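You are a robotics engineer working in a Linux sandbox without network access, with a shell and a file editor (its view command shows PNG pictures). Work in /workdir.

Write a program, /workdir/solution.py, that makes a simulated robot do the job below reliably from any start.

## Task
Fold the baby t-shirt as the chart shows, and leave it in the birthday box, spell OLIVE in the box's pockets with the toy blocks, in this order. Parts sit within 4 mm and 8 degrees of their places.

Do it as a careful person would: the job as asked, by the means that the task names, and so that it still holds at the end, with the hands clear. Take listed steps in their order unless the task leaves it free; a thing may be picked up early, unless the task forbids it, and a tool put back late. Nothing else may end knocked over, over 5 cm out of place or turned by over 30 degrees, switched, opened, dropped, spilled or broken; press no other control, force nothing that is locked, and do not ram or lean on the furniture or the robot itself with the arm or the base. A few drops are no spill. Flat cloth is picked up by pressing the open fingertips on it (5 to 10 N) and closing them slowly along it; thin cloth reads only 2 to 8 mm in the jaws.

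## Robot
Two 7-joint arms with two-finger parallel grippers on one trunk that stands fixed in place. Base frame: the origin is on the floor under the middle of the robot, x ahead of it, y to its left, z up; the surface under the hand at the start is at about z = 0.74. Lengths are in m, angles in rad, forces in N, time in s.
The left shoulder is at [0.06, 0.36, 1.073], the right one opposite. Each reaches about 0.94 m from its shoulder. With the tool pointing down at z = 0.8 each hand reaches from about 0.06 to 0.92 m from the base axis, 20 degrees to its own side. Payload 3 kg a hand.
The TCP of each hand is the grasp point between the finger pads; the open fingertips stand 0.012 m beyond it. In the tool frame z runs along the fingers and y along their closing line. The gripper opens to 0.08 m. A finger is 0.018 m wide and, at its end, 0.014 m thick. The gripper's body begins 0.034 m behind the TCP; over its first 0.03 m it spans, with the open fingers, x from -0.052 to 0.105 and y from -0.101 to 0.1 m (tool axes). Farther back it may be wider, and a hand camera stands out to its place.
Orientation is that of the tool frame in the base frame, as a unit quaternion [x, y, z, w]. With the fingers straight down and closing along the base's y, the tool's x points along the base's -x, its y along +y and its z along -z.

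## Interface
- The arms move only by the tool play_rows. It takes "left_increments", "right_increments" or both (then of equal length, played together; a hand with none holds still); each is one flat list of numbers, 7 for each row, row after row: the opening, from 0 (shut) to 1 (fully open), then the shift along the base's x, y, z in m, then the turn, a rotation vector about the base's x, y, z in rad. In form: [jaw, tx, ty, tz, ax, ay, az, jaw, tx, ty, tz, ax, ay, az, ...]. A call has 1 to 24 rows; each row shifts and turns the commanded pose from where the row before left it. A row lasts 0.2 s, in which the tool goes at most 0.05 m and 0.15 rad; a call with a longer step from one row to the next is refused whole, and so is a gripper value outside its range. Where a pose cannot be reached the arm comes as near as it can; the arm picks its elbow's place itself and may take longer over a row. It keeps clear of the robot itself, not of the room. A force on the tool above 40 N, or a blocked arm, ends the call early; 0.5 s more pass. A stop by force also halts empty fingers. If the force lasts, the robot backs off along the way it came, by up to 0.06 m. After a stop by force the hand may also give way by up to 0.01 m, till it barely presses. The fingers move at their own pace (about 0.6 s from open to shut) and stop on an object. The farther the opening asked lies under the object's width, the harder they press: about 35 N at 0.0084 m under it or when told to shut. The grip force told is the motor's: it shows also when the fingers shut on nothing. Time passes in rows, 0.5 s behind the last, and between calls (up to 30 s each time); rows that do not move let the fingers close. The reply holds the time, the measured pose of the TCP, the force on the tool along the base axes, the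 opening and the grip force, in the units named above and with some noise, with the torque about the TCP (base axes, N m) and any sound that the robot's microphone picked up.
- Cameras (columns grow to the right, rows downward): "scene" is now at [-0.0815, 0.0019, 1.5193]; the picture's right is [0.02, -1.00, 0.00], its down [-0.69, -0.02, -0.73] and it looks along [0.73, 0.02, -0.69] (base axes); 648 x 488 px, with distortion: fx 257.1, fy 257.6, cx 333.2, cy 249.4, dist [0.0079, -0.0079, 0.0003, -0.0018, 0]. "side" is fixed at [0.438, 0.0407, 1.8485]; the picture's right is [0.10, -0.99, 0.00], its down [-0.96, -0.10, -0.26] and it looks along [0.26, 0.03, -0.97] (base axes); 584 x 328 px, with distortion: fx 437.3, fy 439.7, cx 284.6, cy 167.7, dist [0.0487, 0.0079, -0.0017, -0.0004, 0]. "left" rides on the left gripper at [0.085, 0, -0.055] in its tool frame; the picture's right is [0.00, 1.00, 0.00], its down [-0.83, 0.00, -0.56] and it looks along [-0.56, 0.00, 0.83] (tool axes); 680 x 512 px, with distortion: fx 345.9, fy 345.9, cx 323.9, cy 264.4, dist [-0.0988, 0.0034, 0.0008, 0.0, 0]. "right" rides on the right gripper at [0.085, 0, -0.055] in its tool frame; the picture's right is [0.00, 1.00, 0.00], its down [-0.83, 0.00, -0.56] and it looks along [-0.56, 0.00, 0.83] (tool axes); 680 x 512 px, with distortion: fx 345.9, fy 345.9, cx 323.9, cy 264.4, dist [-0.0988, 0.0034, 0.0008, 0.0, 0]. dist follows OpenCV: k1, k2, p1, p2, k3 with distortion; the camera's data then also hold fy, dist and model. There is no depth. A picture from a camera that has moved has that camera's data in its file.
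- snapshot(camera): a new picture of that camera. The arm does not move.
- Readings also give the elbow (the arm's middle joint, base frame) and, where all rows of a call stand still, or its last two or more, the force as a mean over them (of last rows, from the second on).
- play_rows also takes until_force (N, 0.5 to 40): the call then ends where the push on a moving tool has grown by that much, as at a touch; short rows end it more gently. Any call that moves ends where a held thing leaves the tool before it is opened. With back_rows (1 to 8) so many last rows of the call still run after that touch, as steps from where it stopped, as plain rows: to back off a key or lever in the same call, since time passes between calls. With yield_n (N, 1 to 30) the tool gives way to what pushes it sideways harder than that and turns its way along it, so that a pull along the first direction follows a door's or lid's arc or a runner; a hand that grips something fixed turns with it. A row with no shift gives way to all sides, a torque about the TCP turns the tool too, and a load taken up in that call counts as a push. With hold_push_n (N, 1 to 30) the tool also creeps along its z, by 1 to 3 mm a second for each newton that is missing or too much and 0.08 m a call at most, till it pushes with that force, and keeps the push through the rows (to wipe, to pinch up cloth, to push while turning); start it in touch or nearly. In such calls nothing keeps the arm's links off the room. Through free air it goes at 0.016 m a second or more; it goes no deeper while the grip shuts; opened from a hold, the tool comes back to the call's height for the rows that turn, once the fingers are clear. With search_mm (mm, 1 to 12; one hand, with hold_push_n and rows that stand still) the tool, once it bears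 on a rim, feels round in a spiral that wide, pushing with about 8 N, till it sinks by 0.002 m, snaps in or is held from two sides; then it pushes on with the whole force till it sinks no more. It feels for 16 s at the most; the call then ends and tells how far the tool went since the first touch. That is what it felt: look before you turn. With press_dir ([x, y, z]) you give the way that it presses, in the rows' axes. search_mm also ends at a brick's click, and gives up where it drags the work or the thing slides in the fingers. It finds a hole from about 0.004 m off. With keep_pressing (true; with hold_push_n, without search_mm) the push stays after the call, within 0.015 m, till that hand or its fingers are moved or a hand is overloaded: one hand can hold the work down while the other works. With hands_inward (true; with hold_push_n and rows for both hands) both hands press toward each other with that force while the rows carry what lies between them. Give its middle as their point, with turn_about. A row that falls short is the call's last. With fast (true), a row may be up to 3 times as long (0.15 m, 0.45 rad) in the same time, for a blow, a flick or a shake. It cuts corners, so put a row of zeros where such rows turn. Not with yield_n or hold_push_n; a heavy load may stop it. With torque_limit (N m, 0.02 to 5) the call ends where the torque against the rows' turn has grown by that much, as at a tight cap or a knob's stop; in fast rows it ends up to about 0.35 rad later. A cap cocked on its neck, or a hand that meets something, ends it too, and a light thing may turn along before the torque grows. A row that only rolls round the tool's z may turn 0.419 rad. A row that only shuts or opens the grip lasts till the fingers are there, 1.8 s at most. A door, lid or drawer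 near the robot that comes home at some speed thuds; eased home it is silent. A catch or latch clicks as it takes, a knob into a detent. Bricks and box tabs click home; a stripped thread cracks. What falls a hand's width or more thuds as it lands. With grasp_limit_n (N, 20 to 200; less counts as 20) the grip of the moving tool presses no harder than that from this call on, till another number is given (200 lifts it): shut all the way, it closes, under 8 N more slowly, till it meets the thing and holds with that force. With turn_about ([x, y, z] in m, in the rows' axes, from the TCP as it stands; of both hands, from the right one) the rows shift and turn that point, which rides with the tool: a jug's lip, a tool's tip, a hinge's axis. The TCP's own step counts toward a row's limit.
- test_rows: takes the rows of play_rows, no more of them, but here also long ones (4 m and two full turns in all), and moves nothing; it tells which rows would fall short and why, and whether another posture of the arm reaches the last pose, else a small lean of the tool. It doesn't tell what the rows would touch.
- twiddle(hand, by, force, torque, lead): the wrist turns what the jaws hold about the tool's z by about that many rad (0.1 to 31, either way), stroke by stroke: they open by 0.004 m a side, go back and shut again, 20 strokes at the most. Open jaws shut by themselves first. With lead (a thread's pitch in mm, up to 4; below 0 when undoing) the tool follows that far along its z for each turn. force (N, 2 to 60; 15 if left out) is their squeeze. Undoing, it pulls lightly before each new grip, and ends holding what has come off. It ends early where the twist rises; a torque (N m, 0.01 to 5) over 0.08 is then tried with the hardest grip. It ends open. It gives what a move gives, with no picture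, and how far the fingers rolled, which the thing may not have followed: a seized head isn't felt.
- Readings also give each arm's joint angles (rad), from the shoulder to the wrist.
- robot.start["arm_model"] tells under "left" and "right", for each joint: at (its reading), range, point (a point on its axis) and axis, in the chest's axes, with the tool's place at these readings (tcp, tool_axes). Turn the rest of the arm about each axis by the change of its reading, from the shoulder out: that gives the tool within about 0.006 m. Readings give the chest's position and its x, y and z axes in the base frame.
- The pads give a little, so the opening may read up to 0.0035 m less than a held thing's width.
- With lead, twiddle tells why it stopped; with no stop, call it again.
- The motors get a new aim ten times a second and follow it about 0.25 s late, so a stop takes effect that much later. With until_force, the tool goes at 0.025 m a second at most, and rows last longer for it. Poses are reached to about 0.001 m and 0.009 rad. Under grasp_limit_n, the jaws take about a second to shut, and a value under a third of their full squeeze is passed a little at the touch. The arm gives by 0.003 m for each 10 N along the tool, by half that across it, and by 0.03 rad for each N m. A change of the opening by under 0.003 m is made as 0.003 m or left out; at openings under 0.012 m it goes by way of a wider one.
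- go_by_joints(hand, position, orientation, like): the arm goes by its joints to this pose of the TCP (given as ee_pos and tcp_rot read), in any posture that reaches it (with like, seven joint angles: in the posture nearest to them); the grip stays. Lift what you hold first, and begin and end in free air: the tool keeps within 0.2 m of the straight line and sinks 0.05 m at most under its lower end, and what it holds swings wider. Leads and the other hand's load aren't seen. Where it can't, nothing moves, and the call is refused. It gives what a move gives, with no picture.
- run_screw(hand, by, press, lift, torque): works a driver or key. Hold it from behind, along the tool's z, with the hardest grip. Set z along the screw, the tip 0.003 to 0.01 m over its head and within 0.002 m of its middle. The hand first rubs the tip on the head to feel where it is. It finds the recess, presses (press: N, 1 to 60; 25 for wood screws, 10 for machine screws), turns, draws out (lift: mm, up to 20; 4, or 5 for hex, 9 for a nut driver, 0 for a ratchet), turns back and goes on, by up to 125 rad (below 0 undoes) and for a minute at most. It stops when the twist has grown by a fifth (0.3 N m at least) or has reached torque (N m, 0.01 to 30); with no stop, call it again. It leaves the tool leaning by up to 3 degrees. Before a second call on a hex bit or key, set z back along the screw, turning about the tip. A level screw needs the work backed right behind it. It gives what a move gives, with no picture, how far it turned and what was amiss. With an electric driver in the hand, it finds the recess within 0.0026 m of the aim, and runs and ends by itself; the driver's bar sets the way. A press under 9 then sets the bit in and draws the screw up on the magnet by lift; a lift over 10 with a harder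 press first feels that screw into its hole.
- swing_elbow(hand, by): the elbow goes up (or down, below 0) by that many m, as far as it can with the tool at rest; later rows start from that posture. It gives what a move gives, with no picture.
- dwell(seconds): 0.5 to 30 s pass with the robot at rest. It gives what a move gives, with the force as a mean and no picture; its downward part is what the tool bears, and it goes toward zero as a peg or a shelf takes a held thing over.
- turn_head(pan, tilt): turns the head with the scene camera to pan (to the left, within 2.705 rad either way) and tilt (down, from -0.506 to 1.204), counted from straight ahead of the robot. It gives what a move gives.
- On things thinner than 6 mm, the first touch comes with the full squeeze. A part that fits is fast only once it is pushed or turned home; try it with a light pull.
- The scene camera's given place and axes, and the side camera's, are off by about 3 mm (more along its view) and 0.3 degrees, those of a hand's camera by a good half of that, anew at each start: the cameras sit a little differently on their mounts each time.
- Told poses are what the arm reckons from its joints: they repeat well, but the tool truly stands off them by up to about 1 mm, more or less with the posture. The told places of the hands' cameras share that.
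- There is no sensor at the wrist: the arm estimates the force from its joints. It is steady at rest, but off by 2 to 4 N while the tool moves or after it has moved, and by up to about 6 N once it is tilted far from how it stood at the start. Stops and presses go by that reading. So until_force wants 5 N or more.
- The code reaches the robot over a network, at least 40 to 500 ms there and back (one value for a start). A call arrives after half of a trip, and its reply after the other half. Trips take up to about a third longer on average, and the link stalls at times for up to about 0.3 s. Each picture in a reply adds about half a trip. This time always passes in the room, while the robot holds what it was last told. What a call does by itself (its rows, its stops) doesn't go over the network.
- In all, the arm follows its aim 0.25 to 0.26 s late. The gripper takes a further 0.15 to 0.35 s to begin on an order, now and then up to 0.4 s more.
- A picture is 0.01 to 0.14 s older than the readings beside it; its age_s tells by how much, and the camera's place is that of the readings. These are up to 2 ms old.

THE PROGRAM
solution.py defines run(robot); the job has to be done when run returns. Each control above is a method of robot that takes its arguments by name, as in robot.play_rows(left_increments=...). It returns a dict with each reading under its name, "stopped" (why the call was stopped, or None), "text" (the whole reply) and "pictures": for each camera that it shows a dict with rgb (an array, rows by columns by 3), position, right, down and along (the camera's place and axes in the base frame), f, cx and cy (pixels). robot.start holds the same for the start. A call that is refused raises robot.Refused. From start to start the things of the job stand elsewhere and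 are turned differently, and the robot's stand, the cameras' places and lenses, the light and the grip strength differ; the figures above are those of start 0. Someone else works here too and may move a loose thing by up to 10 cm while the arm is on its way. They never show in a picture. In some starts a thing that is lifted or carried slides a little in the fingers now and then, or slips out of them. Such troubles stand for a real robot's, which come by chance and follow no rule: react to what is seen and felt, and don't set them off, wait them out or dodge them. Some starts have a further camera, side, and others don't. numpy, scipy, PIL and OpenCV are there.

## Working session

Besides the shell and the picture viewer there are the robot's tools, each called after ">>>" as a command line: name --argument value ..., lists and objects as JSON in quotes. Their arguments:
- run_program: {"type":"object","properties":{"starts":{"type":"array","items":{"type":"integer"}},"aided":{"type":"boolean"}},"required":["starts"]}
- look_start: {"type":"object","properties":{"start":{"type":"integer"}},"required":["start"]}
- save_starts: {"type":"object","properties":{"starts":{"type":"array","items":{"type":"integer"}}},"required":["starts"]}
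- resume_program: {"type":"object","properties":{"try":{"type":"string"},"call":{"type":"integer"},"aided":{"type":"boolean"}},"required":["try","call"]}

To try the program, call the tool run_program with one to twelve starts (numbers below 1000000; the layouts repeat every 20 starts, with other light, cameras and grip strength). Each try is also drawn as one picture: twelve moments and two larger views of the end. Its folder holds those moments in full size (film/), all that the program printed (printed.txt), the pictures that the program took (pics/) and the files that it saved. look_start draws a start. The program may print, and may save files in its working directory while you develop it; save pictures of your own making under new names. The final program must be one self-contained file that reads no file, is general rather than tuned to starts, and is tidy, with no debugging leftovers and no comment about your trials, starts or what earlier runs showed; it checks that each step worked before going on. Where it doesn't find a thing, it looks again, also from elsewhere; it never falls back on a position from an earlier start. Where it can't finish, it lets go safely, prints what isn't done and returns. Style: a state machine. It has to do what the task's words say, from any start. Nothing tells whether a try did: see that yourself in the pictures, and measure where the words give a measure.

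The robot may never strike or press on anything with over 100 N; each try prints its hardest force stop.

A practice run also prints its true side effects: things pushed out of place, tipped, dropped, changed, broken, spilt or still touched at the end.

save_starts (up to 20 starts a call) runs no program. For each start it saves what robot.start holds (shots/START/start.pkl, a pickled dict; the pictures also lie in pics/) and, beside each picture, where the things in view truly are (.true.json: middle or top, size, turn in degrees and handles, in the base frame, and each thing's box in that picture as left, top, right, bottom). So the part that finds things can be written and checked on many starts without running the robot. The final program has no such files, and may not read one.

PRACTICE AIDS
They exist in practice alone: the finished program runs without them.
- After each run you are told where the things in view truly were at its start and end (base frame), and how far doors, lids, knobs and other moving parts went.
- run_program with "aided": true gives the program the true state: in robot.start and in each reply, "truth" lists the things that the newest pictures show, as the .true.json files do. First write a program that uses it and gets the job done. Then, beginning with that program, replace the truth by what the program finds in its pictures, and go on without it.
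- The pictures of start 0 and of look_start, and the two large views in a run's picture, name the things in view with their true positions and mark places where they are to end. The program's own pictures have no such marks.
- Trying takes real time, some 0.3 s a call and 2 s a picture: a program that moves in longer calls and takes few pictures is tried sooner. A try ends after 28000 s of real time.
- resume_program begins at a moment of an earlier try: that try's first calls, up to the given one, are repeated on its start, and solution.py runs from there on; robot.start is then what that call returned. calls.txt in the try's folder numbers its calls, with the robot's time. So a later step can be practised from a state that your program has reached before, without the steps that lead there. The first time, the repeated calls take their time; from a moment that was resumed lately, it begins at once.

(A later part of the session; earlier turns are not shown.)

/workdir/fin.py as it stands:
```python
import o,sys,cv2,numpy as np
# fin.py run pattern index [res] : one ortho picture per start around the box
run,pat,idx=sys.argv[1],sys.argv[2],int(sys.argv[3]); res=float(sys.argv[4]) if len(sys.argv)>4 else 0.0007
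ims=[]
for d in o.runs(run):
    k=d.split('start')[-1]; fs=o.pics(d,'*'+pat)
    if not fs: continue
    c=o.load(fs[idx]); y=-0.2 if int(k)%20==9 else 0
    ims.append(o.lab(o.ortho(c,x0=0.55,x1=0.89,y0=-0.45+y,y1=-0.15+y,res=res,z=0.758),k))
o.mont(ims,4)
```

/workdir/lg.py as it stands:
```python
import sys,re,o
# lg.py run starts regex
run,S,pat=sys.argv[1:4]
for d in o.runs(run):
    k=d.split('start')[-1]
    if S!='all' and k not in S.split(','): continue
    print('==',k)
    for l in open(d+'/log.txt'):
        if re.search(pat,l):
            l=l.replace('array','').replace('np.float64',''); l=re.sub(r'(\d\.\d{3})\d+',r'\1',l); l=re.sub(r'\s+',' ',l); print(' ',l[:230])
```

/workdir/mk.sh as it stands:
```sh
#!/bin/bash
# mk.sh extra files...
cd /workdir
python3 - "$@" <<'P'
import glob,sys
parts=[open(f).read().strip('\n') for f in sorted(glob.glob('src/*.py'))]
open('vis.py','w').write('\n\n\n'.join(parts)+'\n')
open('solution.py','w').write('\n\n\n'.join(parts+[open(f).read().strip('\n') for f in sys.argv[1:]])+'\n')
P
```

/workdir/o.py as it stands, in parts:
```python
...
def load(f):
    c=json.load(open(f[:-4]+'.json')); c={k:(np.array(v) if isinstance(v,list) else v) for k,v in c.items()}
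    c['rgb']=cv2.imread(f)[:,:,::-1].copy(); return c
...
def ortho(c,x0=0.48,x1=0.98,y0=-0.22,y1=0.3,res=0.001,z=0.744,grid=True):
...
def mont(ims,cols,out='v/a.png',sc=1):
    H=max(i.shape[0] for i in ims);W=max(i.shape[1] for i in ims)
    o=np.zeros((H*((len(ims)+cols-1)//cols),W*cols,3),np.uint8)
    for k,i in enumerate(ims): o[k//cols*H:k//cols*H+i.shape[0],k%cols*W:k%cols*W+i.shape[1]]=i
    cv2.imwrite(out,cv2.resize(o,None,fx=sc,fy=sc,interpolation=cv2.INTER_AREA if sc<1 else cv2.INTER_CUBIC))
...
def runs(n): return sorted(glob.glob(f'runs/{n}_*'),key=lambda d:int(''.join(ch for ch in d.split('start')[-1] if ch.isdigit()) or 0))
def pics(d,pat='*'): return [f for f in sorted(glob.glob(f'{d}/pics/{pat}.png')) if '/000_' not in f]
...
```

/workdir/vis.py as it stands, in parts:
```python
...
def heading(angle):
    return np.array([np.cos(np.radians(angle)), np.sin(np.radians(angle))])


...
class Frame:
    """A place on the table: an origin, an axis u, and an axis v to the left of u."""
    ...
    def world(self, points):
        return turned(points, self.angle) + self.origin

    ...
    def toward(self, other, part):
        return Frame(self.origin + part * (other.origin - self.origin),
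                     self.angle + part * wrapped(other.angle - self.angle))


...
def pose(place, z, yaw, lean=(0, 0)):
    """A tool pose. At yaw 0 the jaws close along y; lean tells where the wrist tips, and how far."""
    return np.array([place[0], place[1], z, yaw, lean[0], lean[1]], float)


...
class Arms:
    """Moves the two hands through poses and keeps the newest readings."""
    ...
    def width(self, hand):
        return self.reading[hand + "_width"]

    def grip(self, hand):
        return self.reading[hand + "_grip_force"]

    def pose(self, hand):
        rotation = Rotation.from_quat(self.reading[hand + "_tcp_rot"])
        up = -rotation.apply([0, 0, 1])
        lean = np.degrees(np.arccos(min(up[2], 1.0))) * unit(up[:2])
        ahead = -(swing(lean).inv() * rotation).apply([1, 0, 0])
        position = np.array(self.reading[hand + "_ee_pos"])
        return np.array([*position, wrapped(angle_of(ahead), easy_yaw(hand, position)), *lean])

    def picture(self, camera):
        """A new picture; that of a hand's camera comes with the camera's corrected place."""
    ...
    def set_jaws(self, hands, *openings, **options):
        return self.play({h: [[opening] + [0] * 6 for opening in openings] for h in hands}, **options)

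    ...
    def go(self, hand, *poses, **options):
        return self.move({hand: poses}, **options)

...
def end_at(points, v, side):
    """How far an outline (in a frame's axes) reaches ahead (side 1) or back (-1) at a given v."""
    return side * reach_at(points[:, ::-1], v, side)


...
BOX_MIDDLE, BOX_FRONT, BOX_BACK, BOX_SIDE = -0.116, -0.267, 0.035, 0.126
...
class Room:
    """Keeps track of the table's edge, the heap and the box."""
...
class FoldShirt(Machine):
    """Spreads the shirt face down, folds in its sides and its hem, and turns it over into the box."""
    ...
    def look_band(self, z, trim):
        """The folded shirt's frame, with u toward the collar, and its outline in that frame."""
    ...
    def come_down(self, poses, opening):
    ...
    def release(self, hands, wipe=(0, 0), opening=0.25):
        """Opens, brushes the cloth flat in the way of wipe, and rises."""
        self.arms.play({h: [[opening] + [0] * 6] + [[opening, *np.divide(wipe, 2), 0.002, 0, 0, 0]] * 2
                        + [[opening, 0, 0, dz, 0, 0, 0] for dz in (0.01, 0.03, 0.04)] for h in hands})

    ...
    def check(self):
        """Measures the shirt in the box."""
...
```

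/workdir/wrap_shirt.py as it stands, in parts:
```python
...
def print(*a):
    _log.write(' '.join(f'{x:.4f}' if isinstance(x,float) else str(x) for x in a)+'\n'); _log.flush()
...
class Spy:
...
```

```bash
cd /workdir && for k in 0 1 2 3 4 5 6 8 9 10 29 49; do echo == $k; grep -B1 -n "missed" runs/018_start$k/log.txt | grep -v -- '^--' | sed -e 's/array//g' -e 's/np.float64//g' -e 's/  */ /g' | cut -c1-220; done
```

```text
== 0
== 1
46- pinch {'left': (([ 0.7166, 0.056 , 0.7631, -95.2051, 0.858 , 9.9461]), 0.0, 30.7), 'right': (([ 0.7066, -0.0467, 0.7627, 84.9573, -1.161 , -9.7724]), 0.0048, 40.0)}
47: a pinch missed the cloth
== 2
== 3
== 4
== 5
== 6
== 8
42- pinch {'left': (([ 0.721 , 0.0516, 0.7617, -98.2234, 1.444 , 9.9025]), 0.0, 18.2), 'right': (([ 0.7059, -0.0516, 0.7619, 81.7766, -1.7677, -9.8791]), 0.0041, 23.3)}
43: a pinch missed the cloth
50- pinch {'left': (([ 0.722 , 0.0516, 0.7617, -96.752 , 0.916 , 10.019 ]), 0.0, 15.6), 'right': (([ 0.709 , -0.051 , 0.7616, 83.9744, -1.0239, -10.188 ]), 0.0052, 22.8)}
51: a pinch missed the cloth
== 9
24- pinch {'left': (([ 0.548 , -0.0731, 0.7928, -67.3483, -2.8655, 7.2853]), 0.0, 29.4), 'right': (([ 0.5897, -0.1831, 0.7771, 112.4924, 2.92 , -7.196 ]), 0.0, 30.8)}
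25: a pinch missed the cloth
29- pinch {'left': (([ 0.5746, -0.08 , 0.7575, -66.5198, -3.1727, 7.2937]), 0.0, 29.0), 'right': (([ 0.5915, -0.1855, 0.7582, 113.4802, 2.7291, -7.5513]), 0.0028, 40.1)}
30: a pinch missed the cloth
== 10
42- pinch {'left': (([ 0.7138, 0.0451, 0.7621, -97.1628, 1.1243, 10.1715]), 0.0, 29.0), 'right': (([ 0.7015, -0.057 , 0.762 , 83.162 , -1.1623, -9.9298]), 0.0054, 26.1)}
43: a pinch missed the cloth
50- pinch {'left': (([ 0.7135, 0.0462, 0.7623, -97.6498, 1.0702, 9.9278]), 0.0, 28.1), 'right': (([ 0.6992, -0.0568, 0.7617, 82.6748, -1.5383, -10.0624]), 0.0062, 21.5)}
51: a pinch missed the cloth
58- pinch {'left': (([ 0.715 , 0.0462, 0.7622, -98.6351, 1.6421, 9.8894]), 0.0, 29.0), 'right': (([ 0.6994, -0.0562, 0.7617, 82.1012, -1.5027, -9.9835]), 0.0058, 37.1)}
59: a pinch missed the cloth
66- pinch {'left': (([ 0.7175, 0.0455, 0.7622, -99.9324, 1.6785, 9.9486]), 0.0, 28.5), 'right': (([ 0.7003, -0.0561, 0.7622, 80.7159, -1.7847, -9.9494]), 0.0058, 36.7)}
67: a pinch missed the cloth
== 29
17- pinch {'left': (([ 0.7733, -0.0294, 0.7556, -83.9061, -7.0935, 3.6011]), 0.0, 31.0), 'right': (([ 0.7192, -0.2586, 0.7572, 95.9149, 0.0084, -0.1618]), 0.0042, 11.0)}
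18: a pinch missed the cloth
23- pinch {'left': (([ 0.7805, -0.0292, 0.7561, -83.5727, -8.8749, 4.7008]), 0.0, 30.8), 'right': (([ 0.7228, -0.2586, 0.7557, 96. , 0.0852, -0.0767]), 0.0029, 40.3)}
24: a pinch missed the cloth
29- pinch {'left': (([ 0.7813, -0.0295, 0.7564, -83.6494, -8.8955, 5.0339]), 0.0, 30.8), 'right': (([ 0.7262, -0.2588, 0.7559, 96.4855, -0.3052, -0.3419]), 0.0029, 40.8)}
30: a pinch missed the cloth
35- pinch {'left': (([ 0.7868, -0.0305, 0.7565, -83.6403, -10.2432, 5.7748]), 0.0, 31.1), 'right': (([ 0.7302, -0.2588, 0.7557, 96.3237, -0.0268, 0.4854]), 0.0032, 40.0)}
36: a pinch missed the cloth
41- pinch {'left': (([ 0.7945, -0.0282, 0.7582, -84.6095, -12.514 , 6.7292]), 0.0, 31.0), 'right': (([ 0.7325, -0.2578, 0.7558, 94.9439, -0.1689, 0.1549]), 0.0029, 39.9)}
42: a pinch missed the cloth
47- pinch {'left': (([ 0.7944, -0.032 , 0.7572, -85.0138, -13.0743, 6.995 ]), 0.0, 29.6), 'right': (([ 0.7321, -0.2601, 0.7575, 94.6201, -0.3239, -0.0131]), 0.0035, 16.4)}
48: a pinch missed the cloth
53- pinch {'left': (([ 0.7988, -0.034 , 0.758 , -86.1462, -15.7378, 8.2583]), 0.0, 31.4), 'right': (([ 0.7362, -0.2596, 0.7558, 93.7266, 0.0053, -0.1619]), 0.0029, 40.0)}
54: a pinch missed the cloth
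59- pinch {'left': (([ 0.8008, -0.0348, 0.7582, -86.3894, -15.897 , 8.4539]), 0.0, 29.7), 'right': (([ 0.7369, -0.2613, 0.7558, 93.3241, 0.0787, 0.0834]), 0.0029, 39.8)}
60: a pinch missed the cloth
65- pinch {'left': (([ 0.8068, -0.0349, 0.7584, -86.4588, -18.1418, 9.4641]), 0.0, 31.2), 'right': (([ 0.7365, -0.2618, 0.7575, 93.4861, -0.0049, 0.162 ]), 0.0035, 8.4)}
66: a pinch missed the cloth
== 49
12- pinch {'left': (([ 0.7802, -0.0107, 0.7563, -90.1628, -2.1749, 10.9554]), 0.0019, 27.7), 'right': (([ 0.7279, -0.2644, 0.7561, 90.244 , 0.102 , -9.8164]), 0.0, 21.3)}
13: a pinch missed the cloth
53- pinch {'left': (([ 0.5577, -0.0869, 0.7951, -66.6158, -3.3562, 7.4177]), 0.0, 19.6), 'right': (([ 0.5917, -0.1985, 0.7751, 113.2252, 2.9336, -7.4271]), 0.0, 21.6)}
54: a pinch missed the cloth
```

```bash
cd /workdir && python3 lg.py 018 all '^    (band|final|laid)' | cut -c1-200 | sed -e 's/laid.*left.*), \(0\.00[0-9]\), [0-9.]*), .right.*), \(0\.00[0-9]\).*/laid \1 \2/' ; python3 fin.py 018 right 1 0.0006
```

```text
== 0
   band [0.700 0.065 ] 90.758 length 0.344 widths [0.143 0.150 0.148 0.150 0.150 0.148 0.140] 
   band [0.695 0.039] 24.038 length 0.341 widths [0.144 0.152 0.15 0.152 0.154 0.156 0.147] 
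   band [0.708 0.042] 24.352 length 0.168 widths [0.158 0.163 0.166 0.165 0.162 0.160 0.158] 
   band [0.631 0.005] 169.252 length 0.175 widths [0.159 0.162 0.167 0.165 0.163 0.160 0.158] 
   laid 0.002 0.005
   final [ 0.689 -0.252] 27.096 length 0.235 widths [0.105 0.169 0.185 0.176 0.183 0.108 0.061] 0.189 
== 1
   band [0.721 0.063] 89.549 length 0.344 widths [0.144 0.144 0.140 0.141 0.141 0.139 0.141 ] 
   band [0.695 0.045] 22.849 length 0.343 widths [0.144 0.146 0.142 0.141 0.142 0.139 0.143] 
   band [0.704 0.044] 22.024 length 0.175 widths [0.149 0.150 0.151 0.150 0.147 0.147 0.147] 
   band [0.632 0.011] 174.719 length 0.180 widths [0.154 0.153 0.152 0.148 0.146 0.147 0.146] 
   band [0.630 0.011] 174.764 length 0.183 widths [0.162 0.159 0.158 0.155 0.147 0.143 0.140] 
   laid 0.001 0.005
   final [ 0.691 -0.266] 3.546 length 0.193 widths [0.174 0.177 0.175 0.170 0.155 0.143 0.124] 0.180 
== 2
   band [0.713 0.075] 91.095 length 0.342 widths [0.147 0.148 0.144 0.144 0.146 0.144 0.141] 
   band [0.696 0.052] 23.301 length 0.342 widths [0.149 0.149 0.146 0.147 0.148 0.144 0.145] 
   band [0.701 0.057] 25.010 length 0.164 widths [0.149 0.149 0.149 0.151 0.154 0.158 0.156] 
   band [0.635 0.016] 168.291 length 0.170 widths [0.151 0.150 0.150 0.151 0.153 0.157 0.156] 
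   laid 0.003 0.005
   final [ 0.691 -0.265] 1.934 length 0.177 widths [0.166 0.171 0.165 0.161 0.153 0.149 0.144] 0.171 
== 3
   band [0.716 0.051] 94.655 length 0.353 widths [0.129 0.143 0.147 0.152 0.151 0.147 0.145] 
   band [0.695 0.035] 25.574 length 0.346 widths [0.131 0.143 0.149 0.151 0.152 0.150 0.149 ] 
   band [0.707 0.039] 25.757 length 0.177 widths [0.14 0.140 0.143 0.148 0.152 0.155 0.157] 
   band [ 0.627 -0.000] 173.984 length 0.183 widths [0.143 0.145 0.146 0.15 0.153 0.155 0.156] 
   laid 0.005 0.005
   final [ 0.692 -0.264] -5.722 length 0.193 widths [0.157 0.164 0.169 0.160 0.156 0.154 0.156] 0.172 
== 4
   band [0.731 0.063] 94.305 length 0.344 widths [0.143 0.150 0.149 0.154 0.154 0.152 0.144] 
   band [0.700 0.045 ] 22.537 length 0.340 widths [0.144 0.151 0.151 0.156 0.156 0.154 0.148] 
   band [0.713 0.039] 20.824 length 0.171 widths [0.158 0.155 0.158 0.156 0.155 0.157 0.156] 
   band [0.641 0.005] 174.556 length 0.178 widths [0.164 0.160 0.160 0.158 0.155 0.155 0.155] 
   laid 0.002 0.005
   final [ 0.680 -0.259] 1.828 length 0.184 widths [0.162 0.170 0.170 0.165 0.158 0.152 0.146] 0.170 
== 5
   band [0.715 0.066] 86.970 length 0.341 widths [0.133 0.142 0.143 0.148 0.149 0.152 0.147] 
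   band [0.697 0.045] 25.749 length 0.345 widths [0.134 0.143 0.145 0.149 0.153 0.156 0.158] 
   band [0.709 0.056 ] 28.809 length 0.174 widths [0.156 0.147 0.150 0.151 0.154 0.156 0.155] 
   band [0.636 0.012] 167.796 length 0.179 widths [0.151 0.152 0.151 0.150 0.153 0.154 0.154] 
   laid 0.005 0.005
   final [ 0.682 -0.263] -2.382 length 0.185 widths [0.144 0.166 0.175 0.167 0.162 0.157 0.154] 0.175 
== 6
   band [0.730 0.075 ] 96.339 length 0.351 widths [0.141 0.147 0.145 0.144 0.144 0.145 0.143] 
   band [0.699 0.049] 24.894 length 0.347 widths [0.141 0.147 0.146 0.146 0.145 0.144 0.145 ] 
   band [0.711 0.045] 23.251 length 0.169 widths [0.151 0.152 0.154 0.153 0.151 0.150 0.147] 
   band [0.636 0.010] 173.837 length 0.176 widths [0.154 0.155 0.157 0.155 0.152 0.150 0.147 ] 
   laid 0.003 0.004
   final [ 0.684 -0.261] -1.877 length 0.180 widths [0.158 0.163 0.162 0.158 0.153 0.149 0.142] 0.165 
== 8
   band [0.716 0.071] 92.445 length 0.353 widths [0.142 0.144 0.140 0.140 0.142 0.143 0.144] 
   band [0.700 0.047 ] 22.849 length 0.348 widths [0.142 0.144 0.140 0.141 0.141 0.143 0.144] 
   band [0.705 0.045] 21.829 length 0.169 widths [0.144 0.146 0.146 0.146 0.145 0.148 0.146] 
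   band [0.636 0.010] 171.691 length 0.173 widths [0.149 0.150 0.148 0.146 0.144 0.146 0.145] 
   band [0.635 0.008] 173.469 length 0.176 widths [0.152 0.151 0.149 0.146 0.143 0.139 0.139] 
   band [0.636 0.009] 172.994 length 0.178 widths [0.155 0.152 0.150 0.147 0.143 0.139 0.137] 
   laid 0.001 0.004
   final [ 0.693 -0.258] 1.763 length 0.188 widths [0.171 0.171 0.167 0.161 0.153 0.149 0.138] 0.171 
== 9
   band [ 0.723 -0.148] 90.369 length 0.315 widths [0.141 0.143 0.142 0.142 0.142 0.142 0.144] 
   band [ 0.712 -0.074] 22.381 length 0.337 widths [0.141 0.144 0.143 0.144 0.144 0.143 0.148 ] 
   band [ 0.717 -0.073] 23.637 length 0.338 widths [0.140 0.143 0.143 0.145 0.145 0.144 0.098] 
   band [ 0.718 -0.074] 25.000 length 0.341 widths [0.139 0.144 0.143 0.146 0.146 0.145 0.075] 
   band [ 0.725 -0.072] 25.825 length 0.159 widths [0.135 0.131 0.137 0.141 0.144 0.146 0.148] 
   band [ 0.636 -0.119] 176.771 length 0.166 widths [0.141 0.141 0.143 0.144 0.144 0.146 0.146] 
   laid {'right': (([ 0.618, -0.501, 0.768 , 90.163, -14.872, -0.265 ]), 0.003, 40.9)} 
   final [ 0.691 -0.495 ] 2.124 length 0.176 widths [0.147 0.158 0.150 0.141 0.143 0.141 0.141] 0.158 
== 10
   band [0.716 0.054] 88.884 length 0.342 widths [0.143 0.151 0.148 0.147 0.145 0.139 0.138] 
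   band [0.697 0.039] 25.579 length 0.343 widths [0.143 0.153 0.150 0.149 0.145 0.143 0.143] 
   band [0.708 0.042] 22.696 length 0.174 widths [0.145 0.150 0.151 0.154 0.153 0.153 0.133] 
   band [0.631 0.003] 173.023 length 0.184 widths [0.146 0.154 0.158 0.159 0.158 0.154 0.135 ] 
   band [0.630 0.004] 172.475 length 0.178 widths [0.150 0.157 0.160 0.159 0.157 0.152 0.144] 
   band [0.630 0.005] 171.815 length 0.179 widths [0.155 0.162 0.165 0.162 0.158 0.152 0.146] 
   band [0.631 0.007] 170.492 length 0.178 widths [0.147 0.164 0.166 0.165 0.158 0.152 0.146] 
   band [0.633 0.007] 169.537 length 0.180 widths [0.146 0.166 0.168 0.165 0.159 0.153 0.146] 
   laid 0.001 0.005
   final [ 0.688 -0.265] 13.854 length 0.219 widths [0.150 0.177 0.172 0.166 0.162 0.134 0.068] 0.178 
== 29
== 49
   band [ 0.740 -0.144] 92.227 length 0.311 widths [0.142 0.144 0.144 0.148 0.149 0.148 0.148] 
   band [ 0.715 -0.088] 23.489 length 0.346 widths [0.136 0.140 0.142 0.144 0.148 0.150 0.141] 
   band [ 0.723 -0.087] 26.581 length 0.351 widths [0.136 0.141 0.143 0.144 0.148 0.150 0.068] 
   band [ 0.729 -0.083] 25.110 length 0.161 widths [0.145 0.131 0.139 0.143 0.147 0.151 0.153 ] 
   band [ 0.635 -0.126] 171.665 length 0.172 widths [0.147 0.139 0.140 0.143 0.145 0.147 0.151] 
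   laid {'right': (([ 0.618, -0.498, 0.768, 90.083, -29.586, 0.060]), 0.003, 27.9)} 
   final [ 0.695 -0.494] 4.312 length 0.175 widths [0.151 0.151 0.152 0.156 0.154 0.152 0.149] 0.156 
```

View /workdir/v/a.png

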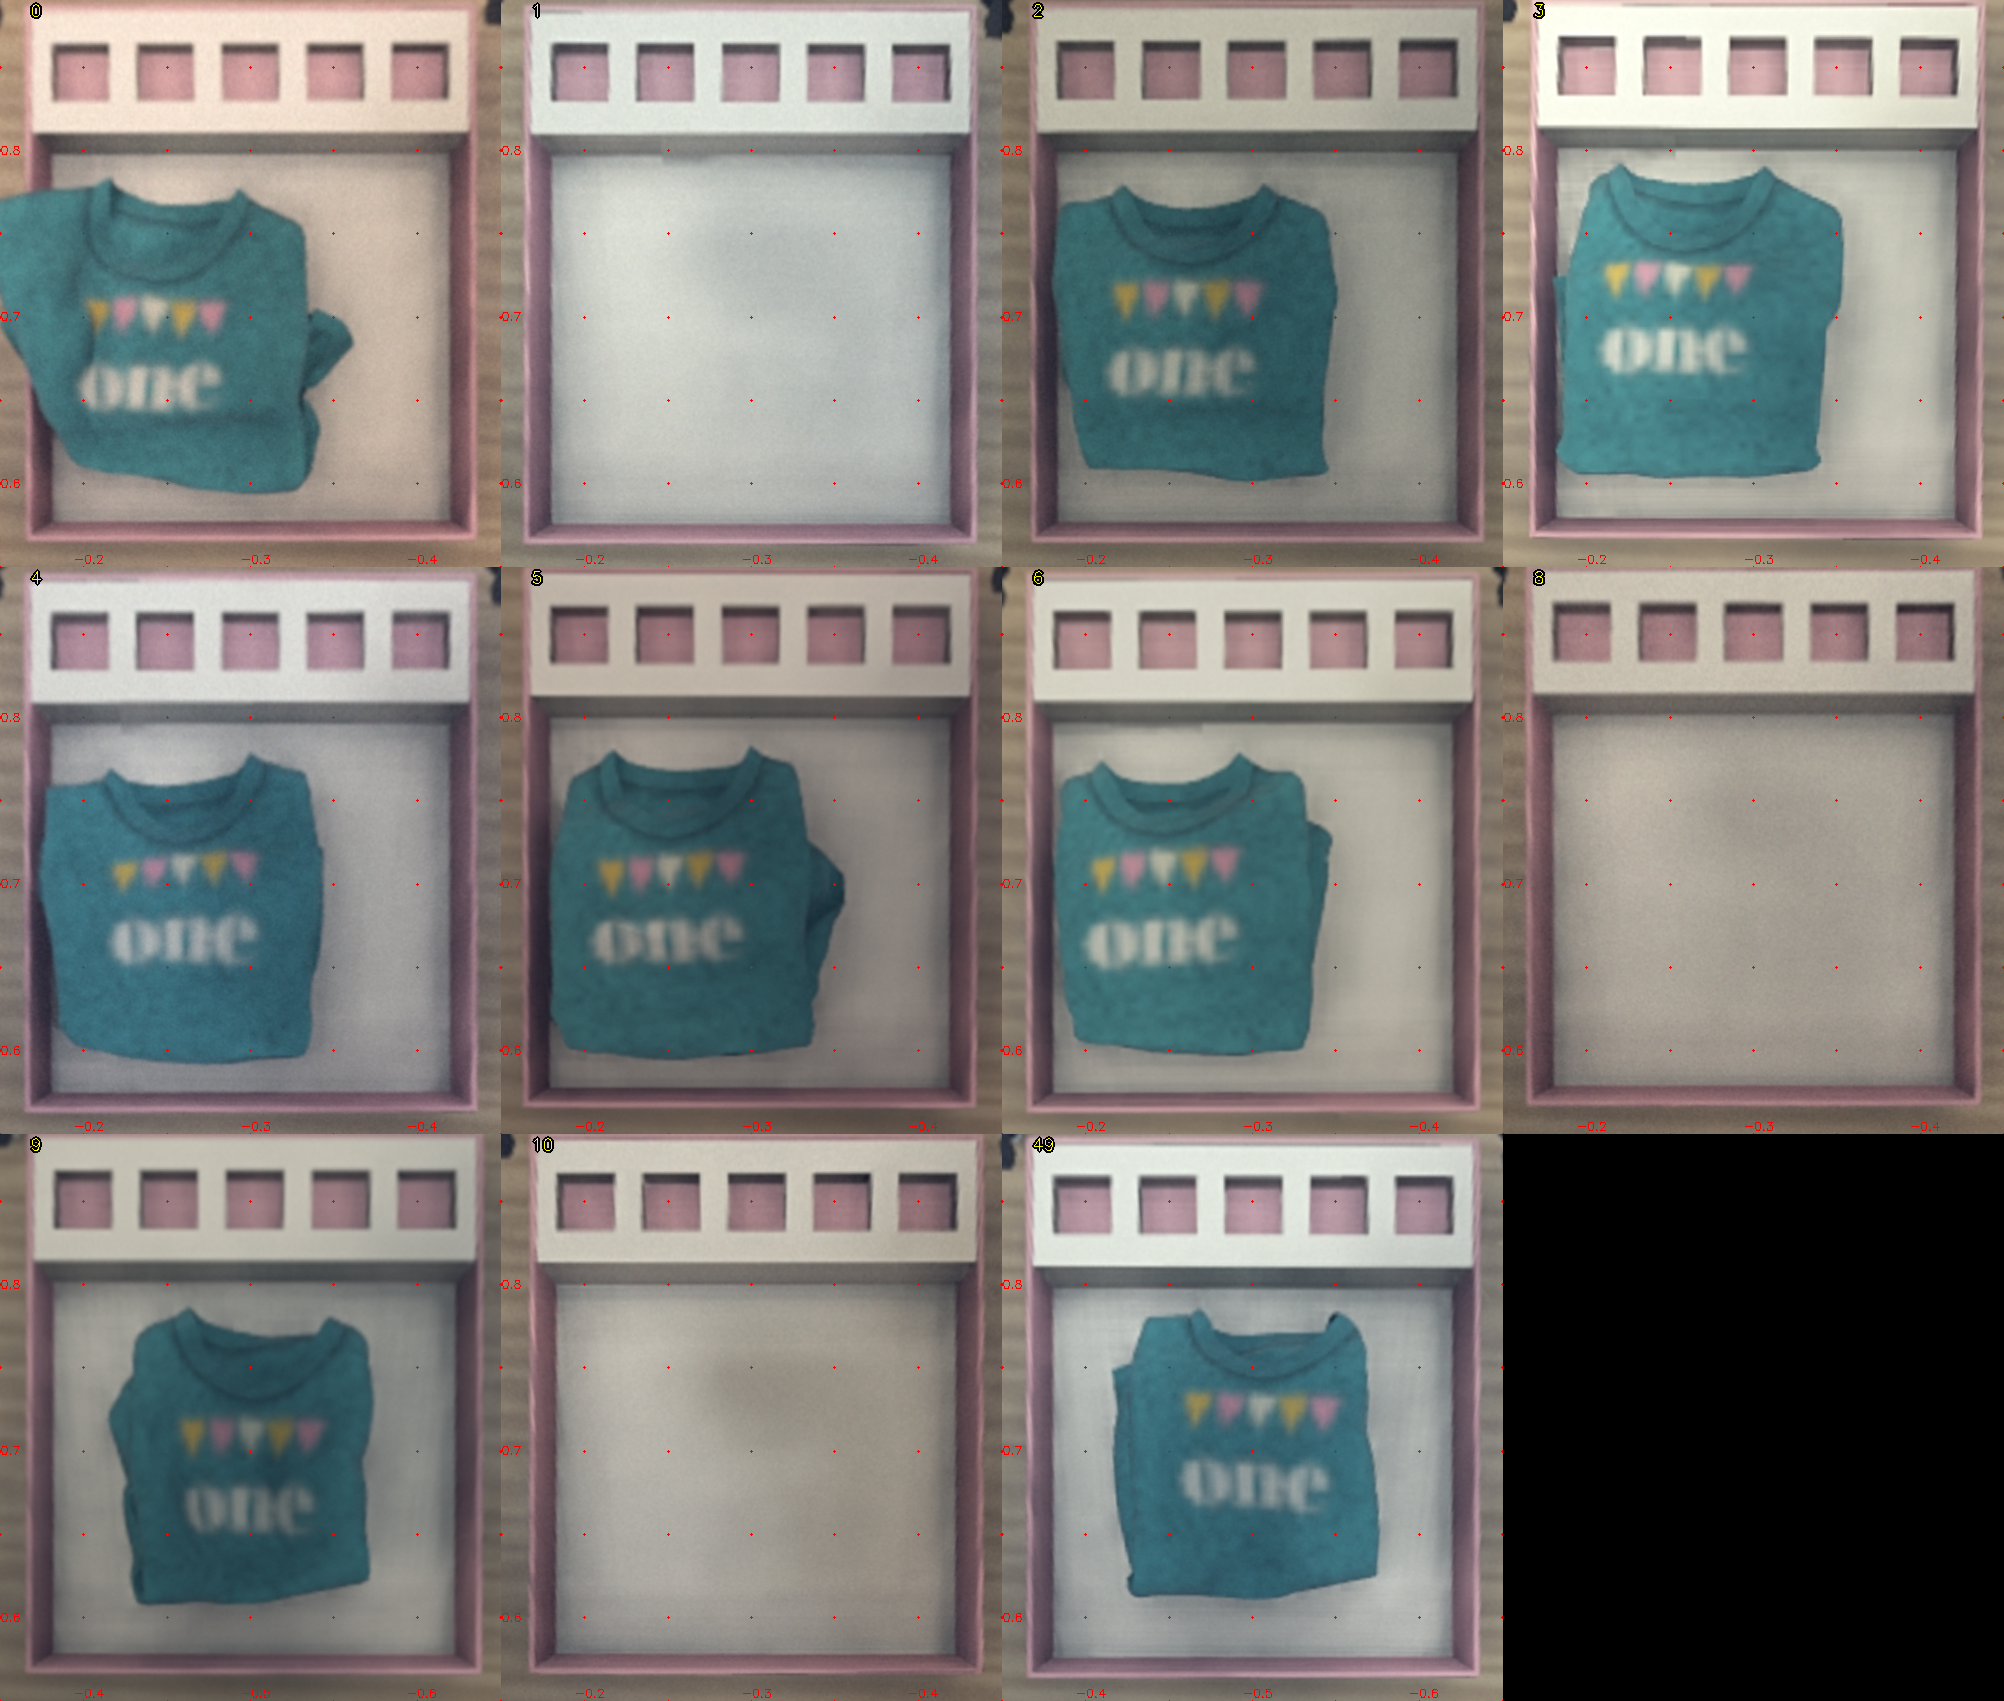

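```bash
cd /workdir && for k in 1 2 4 6 8; do echo == $k; grep -n "turn_packet" runs/018_start$k/log.txt | head -1; grep -n snapshot runs/018_start$k/calls.txt | sed -n 5,12p | cut -c1-80 | tr '\n' ';'; echo; done; sed -n 1,12p runs/018_start4/calls.txt | cut -c1-150; cat fake4.py
```

```text
== 1
37:178 s: turn_packet
32:32 101.5 s snapshot;38:38 117.5 s snapshot;44:44 129.3 s snapshot;50:50 149.6 s snapshot;56:56 164.2 s snapshot;63:63 182.1 s snapshot;69:69 198.3 s snapshot;71:71 201.8 s snapshot;
== 2
37:159 s: turn_packet
30:30 86.5 s snapshot;36:36 101.8 s snapshot;42:42 112.3 s snapshot;48:48 130.6 s snapshot;54:54 143.4 s snapshot;61:61 162.3 s snapshot;67:67 177.6 s snapshot;69:69 181.6 s snapshot;
== 4
29:124 s: turn_packet
28:28 73.3 s snapshot;34:34 94.4 s snapshot;40:40 109.3 s snapshot;47:47 128.2 s snapshot;53:53 144.9 s snapshot;55:55 148.6 s snapshot;64:64 175.3 s snapshot;67:67 180.0 s snapshot;
== 6
29:129 s: turn_packet
28:28 80.8 s snapshot;34:34 97.5 s snapshot;40:40 113.5 s snapshot;47:47 132.4 s snapshot;53:53 148.9 s snapshot;55:55 152.9 s snapshot;64:64 179.4 s snapshot;67:67 184.7 s snapshot;
== 8
33:176 s: turn_packet
32:32 112.0 s snapshot;38:38 124.7 s snapshot;44:44 145.5 s snapshot;50:50 161.1 s snapshot;57:57 179.6 s snapshot;63:63 196.4 s snapshot;65:65 200.9 s snapshot;71:71 215.1 s snapshot;
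1 3.1 s play_rows
2 3.4 s snapshot
3 6.9 s play_rows
4 9.2 s play_rows
5 13.4 s play_rows
6 18.0 s play_rows
7 20.6 s play_rows
8 23.1 s play_rows
9 23.5 s snapshot
10 26.8 s play_rows
11 28.7 s play_rows
12 33.1 s play_rows
"""dry run of the whole job with scripted sight"""
import sys,pickle,json,glob,numpy as np,o
from scipy.spatial.transform import Rotation as Rot
import solution as S
VERB=len(sys.argv)>2
class Fake:
    class Refused(Exception): pass
    def __init__(s,k):
        global W
        W=s; s.start=pickle.load(open(f'shots/{k}/start.pkl','rb')); s.st=dict(s.start); s.st['stopped']=None; s.st['text']=''
        f=glob.glob(f'/workdir/shots/{k}/pics/*scene*.true.json'); t=json.load(open(f[0])); t=t if isinstance(t,list) else t.get('things',t)
        C=dict(zip(('red','orange','green','blue','purple'),'OLIVE'))
        s.B={C[x['name'].split()[0]]:[np.array(x['centre']),Rot.from_euler('z',x['yaw']+90,degrees=True)] for x in t if 'block' in x['name']}
        s.held={}; s.box=S.Frame((0.841,-0.3-0.2*(k%20==9)),0); s.n=0
    def play_rows(s,left_increments=None,right_increments=None,**kw):
        for h,rows in (('left',left_increments),('right',right_increments)):
            if not rows: continue
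            rows=np.array(rows).reshape(-1,7); assert len(rows)<=24
            p=np.array(s.st[h+'_ee_pos']); q=Rot.from_quat(s.st[h+'_tcp_rot'])
            for r in rows:
                assert 0<=r[0]<=1 and np.linalg.norm(r[1:4])<=0.05 and np.linalg.norm(r[4:])<=0.15,(h,r)
                if r[0]==0 and h not in s.held:
                    for L,(c,R) in s.B.items():
                        if np.linalg.norm(c-p)<0.025: s.held[h]=(L,q.inv().apply(c-p),q.inv()*R)
                if r[0]>0.4 and h in s.held:
                    L=s.held.pop(h)[0]; c,R=s.B[L]; M=R.as_matrix(); i=np.argmax(np.abs(M[2])); up=M[:,i]*np.sign(M[2,i]); ax=np.cross(up,[0,0,1])
                    s.B[L]=[np.array([*c[:2],0.778 if S.over_box(s.box,c[:2]) else 0.756]),Rot.from_rotvec(S.unit(ax)*np.arcsin(np.linalg.norm(ax)))*R]
                p=p+r[1:4]; q=Rot.from_rotvec(r[4:])*q
                if h in s.held: L,d,R=s.held[h]; s.B[L]=[p+q.apply(d),q*R]
            s.st[h+'_ee_pos']=p.round(4).tolist(); s.st[h+'_tcp_rot']=q.as_quat().tolist(); s.st[h+'_width']=0.031 if h in s.held else max(0.003,r[0]*0.08); s.st[h+'_grip_force']=30 if r[0]==0 else 0
        s.st["time_s"]+=0.5+0.2*len(left_increments or right_increments)/7
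        a=S.Arms.__new__(S.Arms); a.reading=s.st
        for h in S.HANDS:
            if S.wrist_twist(h,a.pose(h),a.pose(h)[3])>150: S.print('TWIST',h,a.pose(h))
        if VERB: S.print('         ',f"{s.st['time_s']:.1f}",a.pose('left').round(3),a.pose('right').round(3),kw or '')
        return dict(s.st)
    def dwell(s,seconds): return dict(s.st)
    def snapshot(s,camera): return {'pictures':{camera:o.load('runs/002_start0/pics/007_left.png') if camera=='left' and s.n==0 else dict(o.load('runs/013_start5/pics/085_right.png'),position=np.array(s.st[camera+'_ee_pos']))}}
def block(L):
    c,R=W.B[L]; M=R.as_matrix(); up=M[2,2]>0.9; a=M[:,0] if abs(M[2,0])<0.5 else M[:,1]
    return S.Block(L,S.Frame(c[:2],S.angle_of(a)),S.ON_TABLE if c[2]<0.76 else S.IN_POCKET,up,0.9)
S.mount_error=lambda p:np.zeros(3)
S.find_blocks=lambda pic,L,near,half,box: [block(L)] if (np.abs(W.B[L][0][:2]-near)<half).all() else []
S.find_box=lambda *a:W.box
S.fit_pockets=lambda *a:(W.box,0.3)
S.match_top=lambda pic,g,top,L,slack:block(L)
S.refine_top=lambda pic,b:b
S.shows_letter=lambda pic,b,out: W.B[b.letter][1].apply([0,0,1])[:2]@S.heading(out)>0.9
def poly(fr,c): c=np.array(c,float); return fr.world(S.along_polygon(np.vstack([c,c[:1]]),0.001))
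H=S.SHIRT_HALF; real=S.shirt_outline; init=S.FoldShirt.__init__
def ini(self,*a):
    init(self,*a); W.job=self
S.FoldShirt.__init__=ini
def outline(pic,near,z,*a):
    if a: return real(pic,near,z,*a)
    j=W.job; v=j.visits; l=j.lane; W.n+=1
    if not v['spread']: return real(pic,(0.77,0.1),0.748)+(0,l-0.045)
    if not v['draw_in']:
        far=H*[1,-1]
        if v['spread']<2: far=far.copy(); far[-2,1]=-0.09
        return poly(S.Frame((0.62,l+0.18),100),np.vstack([H,far[::-1]]))
    if not v['turn_strip']:
        fr=S.Frame((0.62,l+0.18),100) if v['draw_in']==1 else S.Frame((0.728,l+0.18),92)
        return poly(fr,np.vstack([H,[[-0.34,-0.073],[-0.022,-0.075],[0,-0.042]]]))
    if not v['turn_packet']: return poly(S.Frame(j.middle,j.axis),[[0.17,0.042],[0.148,0.075],[-0.17,0.075],[-0.17,-0.075],[0.148,-0.075],[0.17,-0.042]])
    return poly(S.Frame(j.middle,j.axis*(not v['check'])),[[0.09,0.042],[0.07,0.075],[-0.09,0.075],[-0.09,-0.075],[0.07,-0.075],[0.09,-0.042]])
S.shirt_outline=outline
for k in eval(sys.argv[1]): S.run(Fake(k))
```

```bash
cd /workdir && cat > expflip.py <<'E'
P=dict(inset=0.012,opening=0.45,end_lean=15,step=0.035,peek=False,force=4,lean=25,one_call=False)
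P.update(PARAMS)
def one_hand(self,frame,points):
    arms=self.arms; box=self.room.box
    fold=end_at(points,0,-1)+P['inset']; hang=points[:,0].max()-fold
    def at(place,u,z,lean=0.0): return pose(place.world([u,0]),z,place.angle-90,lean*place.u)
    self.come_down({'right':at(frame,fold,0.762)},P['opening'])
    arms.set_jaws(['right'],P['opening'],0.0,hold_push_n=P['force'])
    print('pinch',arms.pose('right'),arms.width('right'),arms.grip('right'))
    if P['peek']: arms.go('left',pose((0.52,0.12),0.95,-60,-42*heading(-60)),jaw=1.0,exact=False)
    lift=[at(frame,fold+hang*0.8*(1-np.cos(t)),0.76+0.85*hang*np.sin(t)) for t in (0.4,0.8,1.2)]
    over=Frame(frame.world([fold+hang*0.7,0]),frame.angle)
    bed=Frame(box.world([BOX_FRONT+0.195,0]),box.angle+180)
    L=P['lean']
    carry=[at(over.toward(bed,part),0,0.975,L*part) for part in (0.25,0.5,0.75)]+[at(bed,0,0.96,L)]
    lay=[at(bed,u,z,L+(P['end_lean']-L)*u/0.15) for u,z in ((0,0.925),(0.02,0.89),(0.06,0.845),(0.105,0.8),(0.14,0.775),(0.15,0.768))]
    if P['one_call']: arms.go('right',*lift,at(over,0,0.975),*carry,*lay,step=P['step'],exact=False)
    else:
        arms.go('right',*lift,at(over,0,0.975),step=P['step'])
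        if P['peek']: arms.picture('left')
        arms.go('right',*carry,step=P['step'])
        if P['peek']: arms.picture('left')
        arms.go('right',*lay[:3],step=0.025,exact=False)
        if P['peek']: arms.picture('left')
        arms.go('right',*lay[3:],step=0.025,exact=False)
    print('laid',arms.width('right'))
    self.release(['right'],opening=0.28)
    self.middle=bed.world([0.07,0])
def run(robot):
    robot=Spy(robot); arms=Arms(robot); print(P)
    room=Room.__new__(Room); room.arms=arms; room.edge=0.52; room.heap=np.array([0.769,0.097]); room.box=Frame((0.841,-0.3),0)
    s=FoldShirt(arms,room); s.middle,s.axis=np.array([0.705,0.045]),22
    try:
        frame,points=s.look_band(0.755,(0.02,0.05))
        globals()[P.get('how','one_hand')](s,frame,points)
        s.check()
    except Exception: print(traceback.format_exc())
E
cat > fl.sh <<'E'
#!/bin/bash
cd /workdir; echo "PARAMS=dict($1)" > /tmp/params.py; ./mk.sh wrap_shirt.py /tmp/params.py expflip.py; python3 -c "import solution"
E
chmod +x fl.sh; ./fl.sh "peek=True"
```

```text
(no output)
```

>>> resume_program --try "018_start8" --call 56 --aided true

```text
start 8: the program ran to its end; ended at 215 s after 16 calls; force stops 0; side effects: none; picture: runs/019_start8/film.png
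truly, at the start (base frame, m): birthday box top [0.69, -0.3, 0.744], turned -90.0 degrees; baby t-shirt middle [0.769, 0.097, 0.761], its own corners (two of the hem, then the upper outer ends) [[0.739, 0.002, 0.742], [0.781, 0.033, 0.762], [0.884, 0.055, 0.743], [0.702, 0.171, 0.741]], the middle of its top edge [0.86, 0.099, 0.748], 27% lying open; red toy block middle [0.715, 0.296, 0.756], turned -51.0 degrees; orange toy block middle [0.708, 0.357, 0.756], turned -93.0 degrees; green toy block middle [0.867, 0.342, 0.756], turned -102.0 degrees; blue toy block middle [0.857, 0.442, 0.756], turned -43.0 degrees; purple toy block middle [0.79, 0.461, 0.756], turned -96.0 degrees; birthday box middle [0.725, -0.3, 0.757], turned -90.0 degrees
truly, at the end (base frame, m): birthday box top [0.69, -0.3, 0.744], turned -90.0 degrees; baby t-shirt middle [0.687, -0.299, 0.762], its own corners (two of the hem, then the upper outer ends) [[0.724, -0.279, 0.75], [0.736, -0.341, 0.747], [0.719, -0.267, 0.757], [0.732, -0.325, 0.772]], the middle of its top edge [0.775, -0.276, 0.746], 26% lying open; red toy block middle [0.715, 0.296, 0.756], turned -51.0 degrees; orange toy block middle [0.708, 0.357, 0.756], turned -93.0 degrees; green toy block middle [0.867, 0.342, 0.756], turned -102.0 degrees; blue toy block middle [0.857, 0.442, 0.756], turned -43.0 degrees; purple toy block middle [0.79, 0.461, 0.756], turned -96.0 degrees; birthday box middle [0.725, -0.3, 0.757], turned -90.0 degrees
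```

```bash
cd /workdir; d=$(ls -d runs/* | tail -1); echo $d; cat $d/log.txt | cut -c1-250; ls $d/pics
```

```text
runs/019_start8
{'inset': 0.012, 'opening': 0.45, 'end_lean': 15, 'step': 0.035, 'peek': True, 'force': 4, 'lean': 25, 'one_call': False}
      truth {'top_z': 0.779, 'own_corners': [[0.773, 0.074, 0.753], [0.767, 0.111, 0.756], [0.731, 0.015, 0.755], [0.714, 0.079, 0.752]], 'lies_open': 0.26, 'neck': [0.786, 0.067, 0.742]}
    band [0.7048 0.0454] 21.6326 length 0.1685 widths [0.1437 0.146  0.1463 0.1456 0.1456 0.1486 0.1469]
pinch [  0.6453   0.0216   0.7614 -68.6512  -0.4131   0.0046] 0.0056 23.9000
      truth {'top_z': 0.981, 'own_corners': [[0.789, 0.049, 0.827], [0.756, 0.117, 0.805], [0.776, 0.029, 0.868], [0.733, 0.079, 0.854]], 'lies_open': 0.12, 'neck': [0.757, 0.046, 0.794]}
      truth {'top_z': 0.968, 'own_corners': [[0.75, -0.283, 0.809], [0.739, -0.328, 0.785], [0.76, -0.264, 0.851], [0.801, -0.315, 0.843]], 'lies_open': 0.12, 'neck': [0.789, -0.284, 0.784]}
      truth {'top_z': 0.853, 'own_corners': [[0.738, -0.284, 0.746], [0.738, -0.336, 0.745], [0.739, -0.267, 0.758], [0.771, -0.322, 0.755]], 'lies_open': 0.19, 'neck': [0.8, -0.268, 0.763]}
laid 0.0048
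      truth {'top_z': 0.789, 'own_corners': [[0.724, -0.279, 0.75], [0.736, -0.341, 0.747], [0.719, -0.267, 0.757], [0.732, -0.325, 0.772]], 'lies_open': 0.26, 'neck': [0.775, -0.276, 0.746]}
      tbox [0.725, -0.3, 0.757] -90.0000
    box (array([ 0.8414, -0.3011]), 0.0)
    final [ 0.6924 -0.2978] 11.7848 length 0.1764 widths [0.1459 0.149  0.1471 0.1488 0.1559 0.1507 0.1414] 0.1608
081_left.json
081_left.png
087_left.json
087_left.png
090_left.json
090_left.png
092_left.json
092_left.png
098_right.json
098_right.png
```

```bash
cd /workdir && cat > pk.py <<'E'
import o,sys,cv2,numpy as np
d=o.runs(sys.argv[1])[0]; fs=o.pics(d); ims=[]
for f in fs:
    c=o.load(f)
    if 'right' in f and c['position'][1]<-0.2: ims.append(o.ortho(c,x0=0.55,x1=0.85,y0=-0.45,y1=-0.15,res=0.0006,z=0.756))
    elif c['along'][2]<-0.9: ims.append(o.ortho(c,x0=0.55,x1=0.85,y0=-0.1,y1=0.2,res=0.0006,z=0.756))
    else: ims.append(cv2.rotate(c['rgb'][:,:,::-1].copy(),cv2.ROTATE_180) if c['down'][2]>0 else c['rgb'][:,:,::-1].copy())
o.mont(ims,3)
E
python3 pk.py 019
```

```text
(no output)
```

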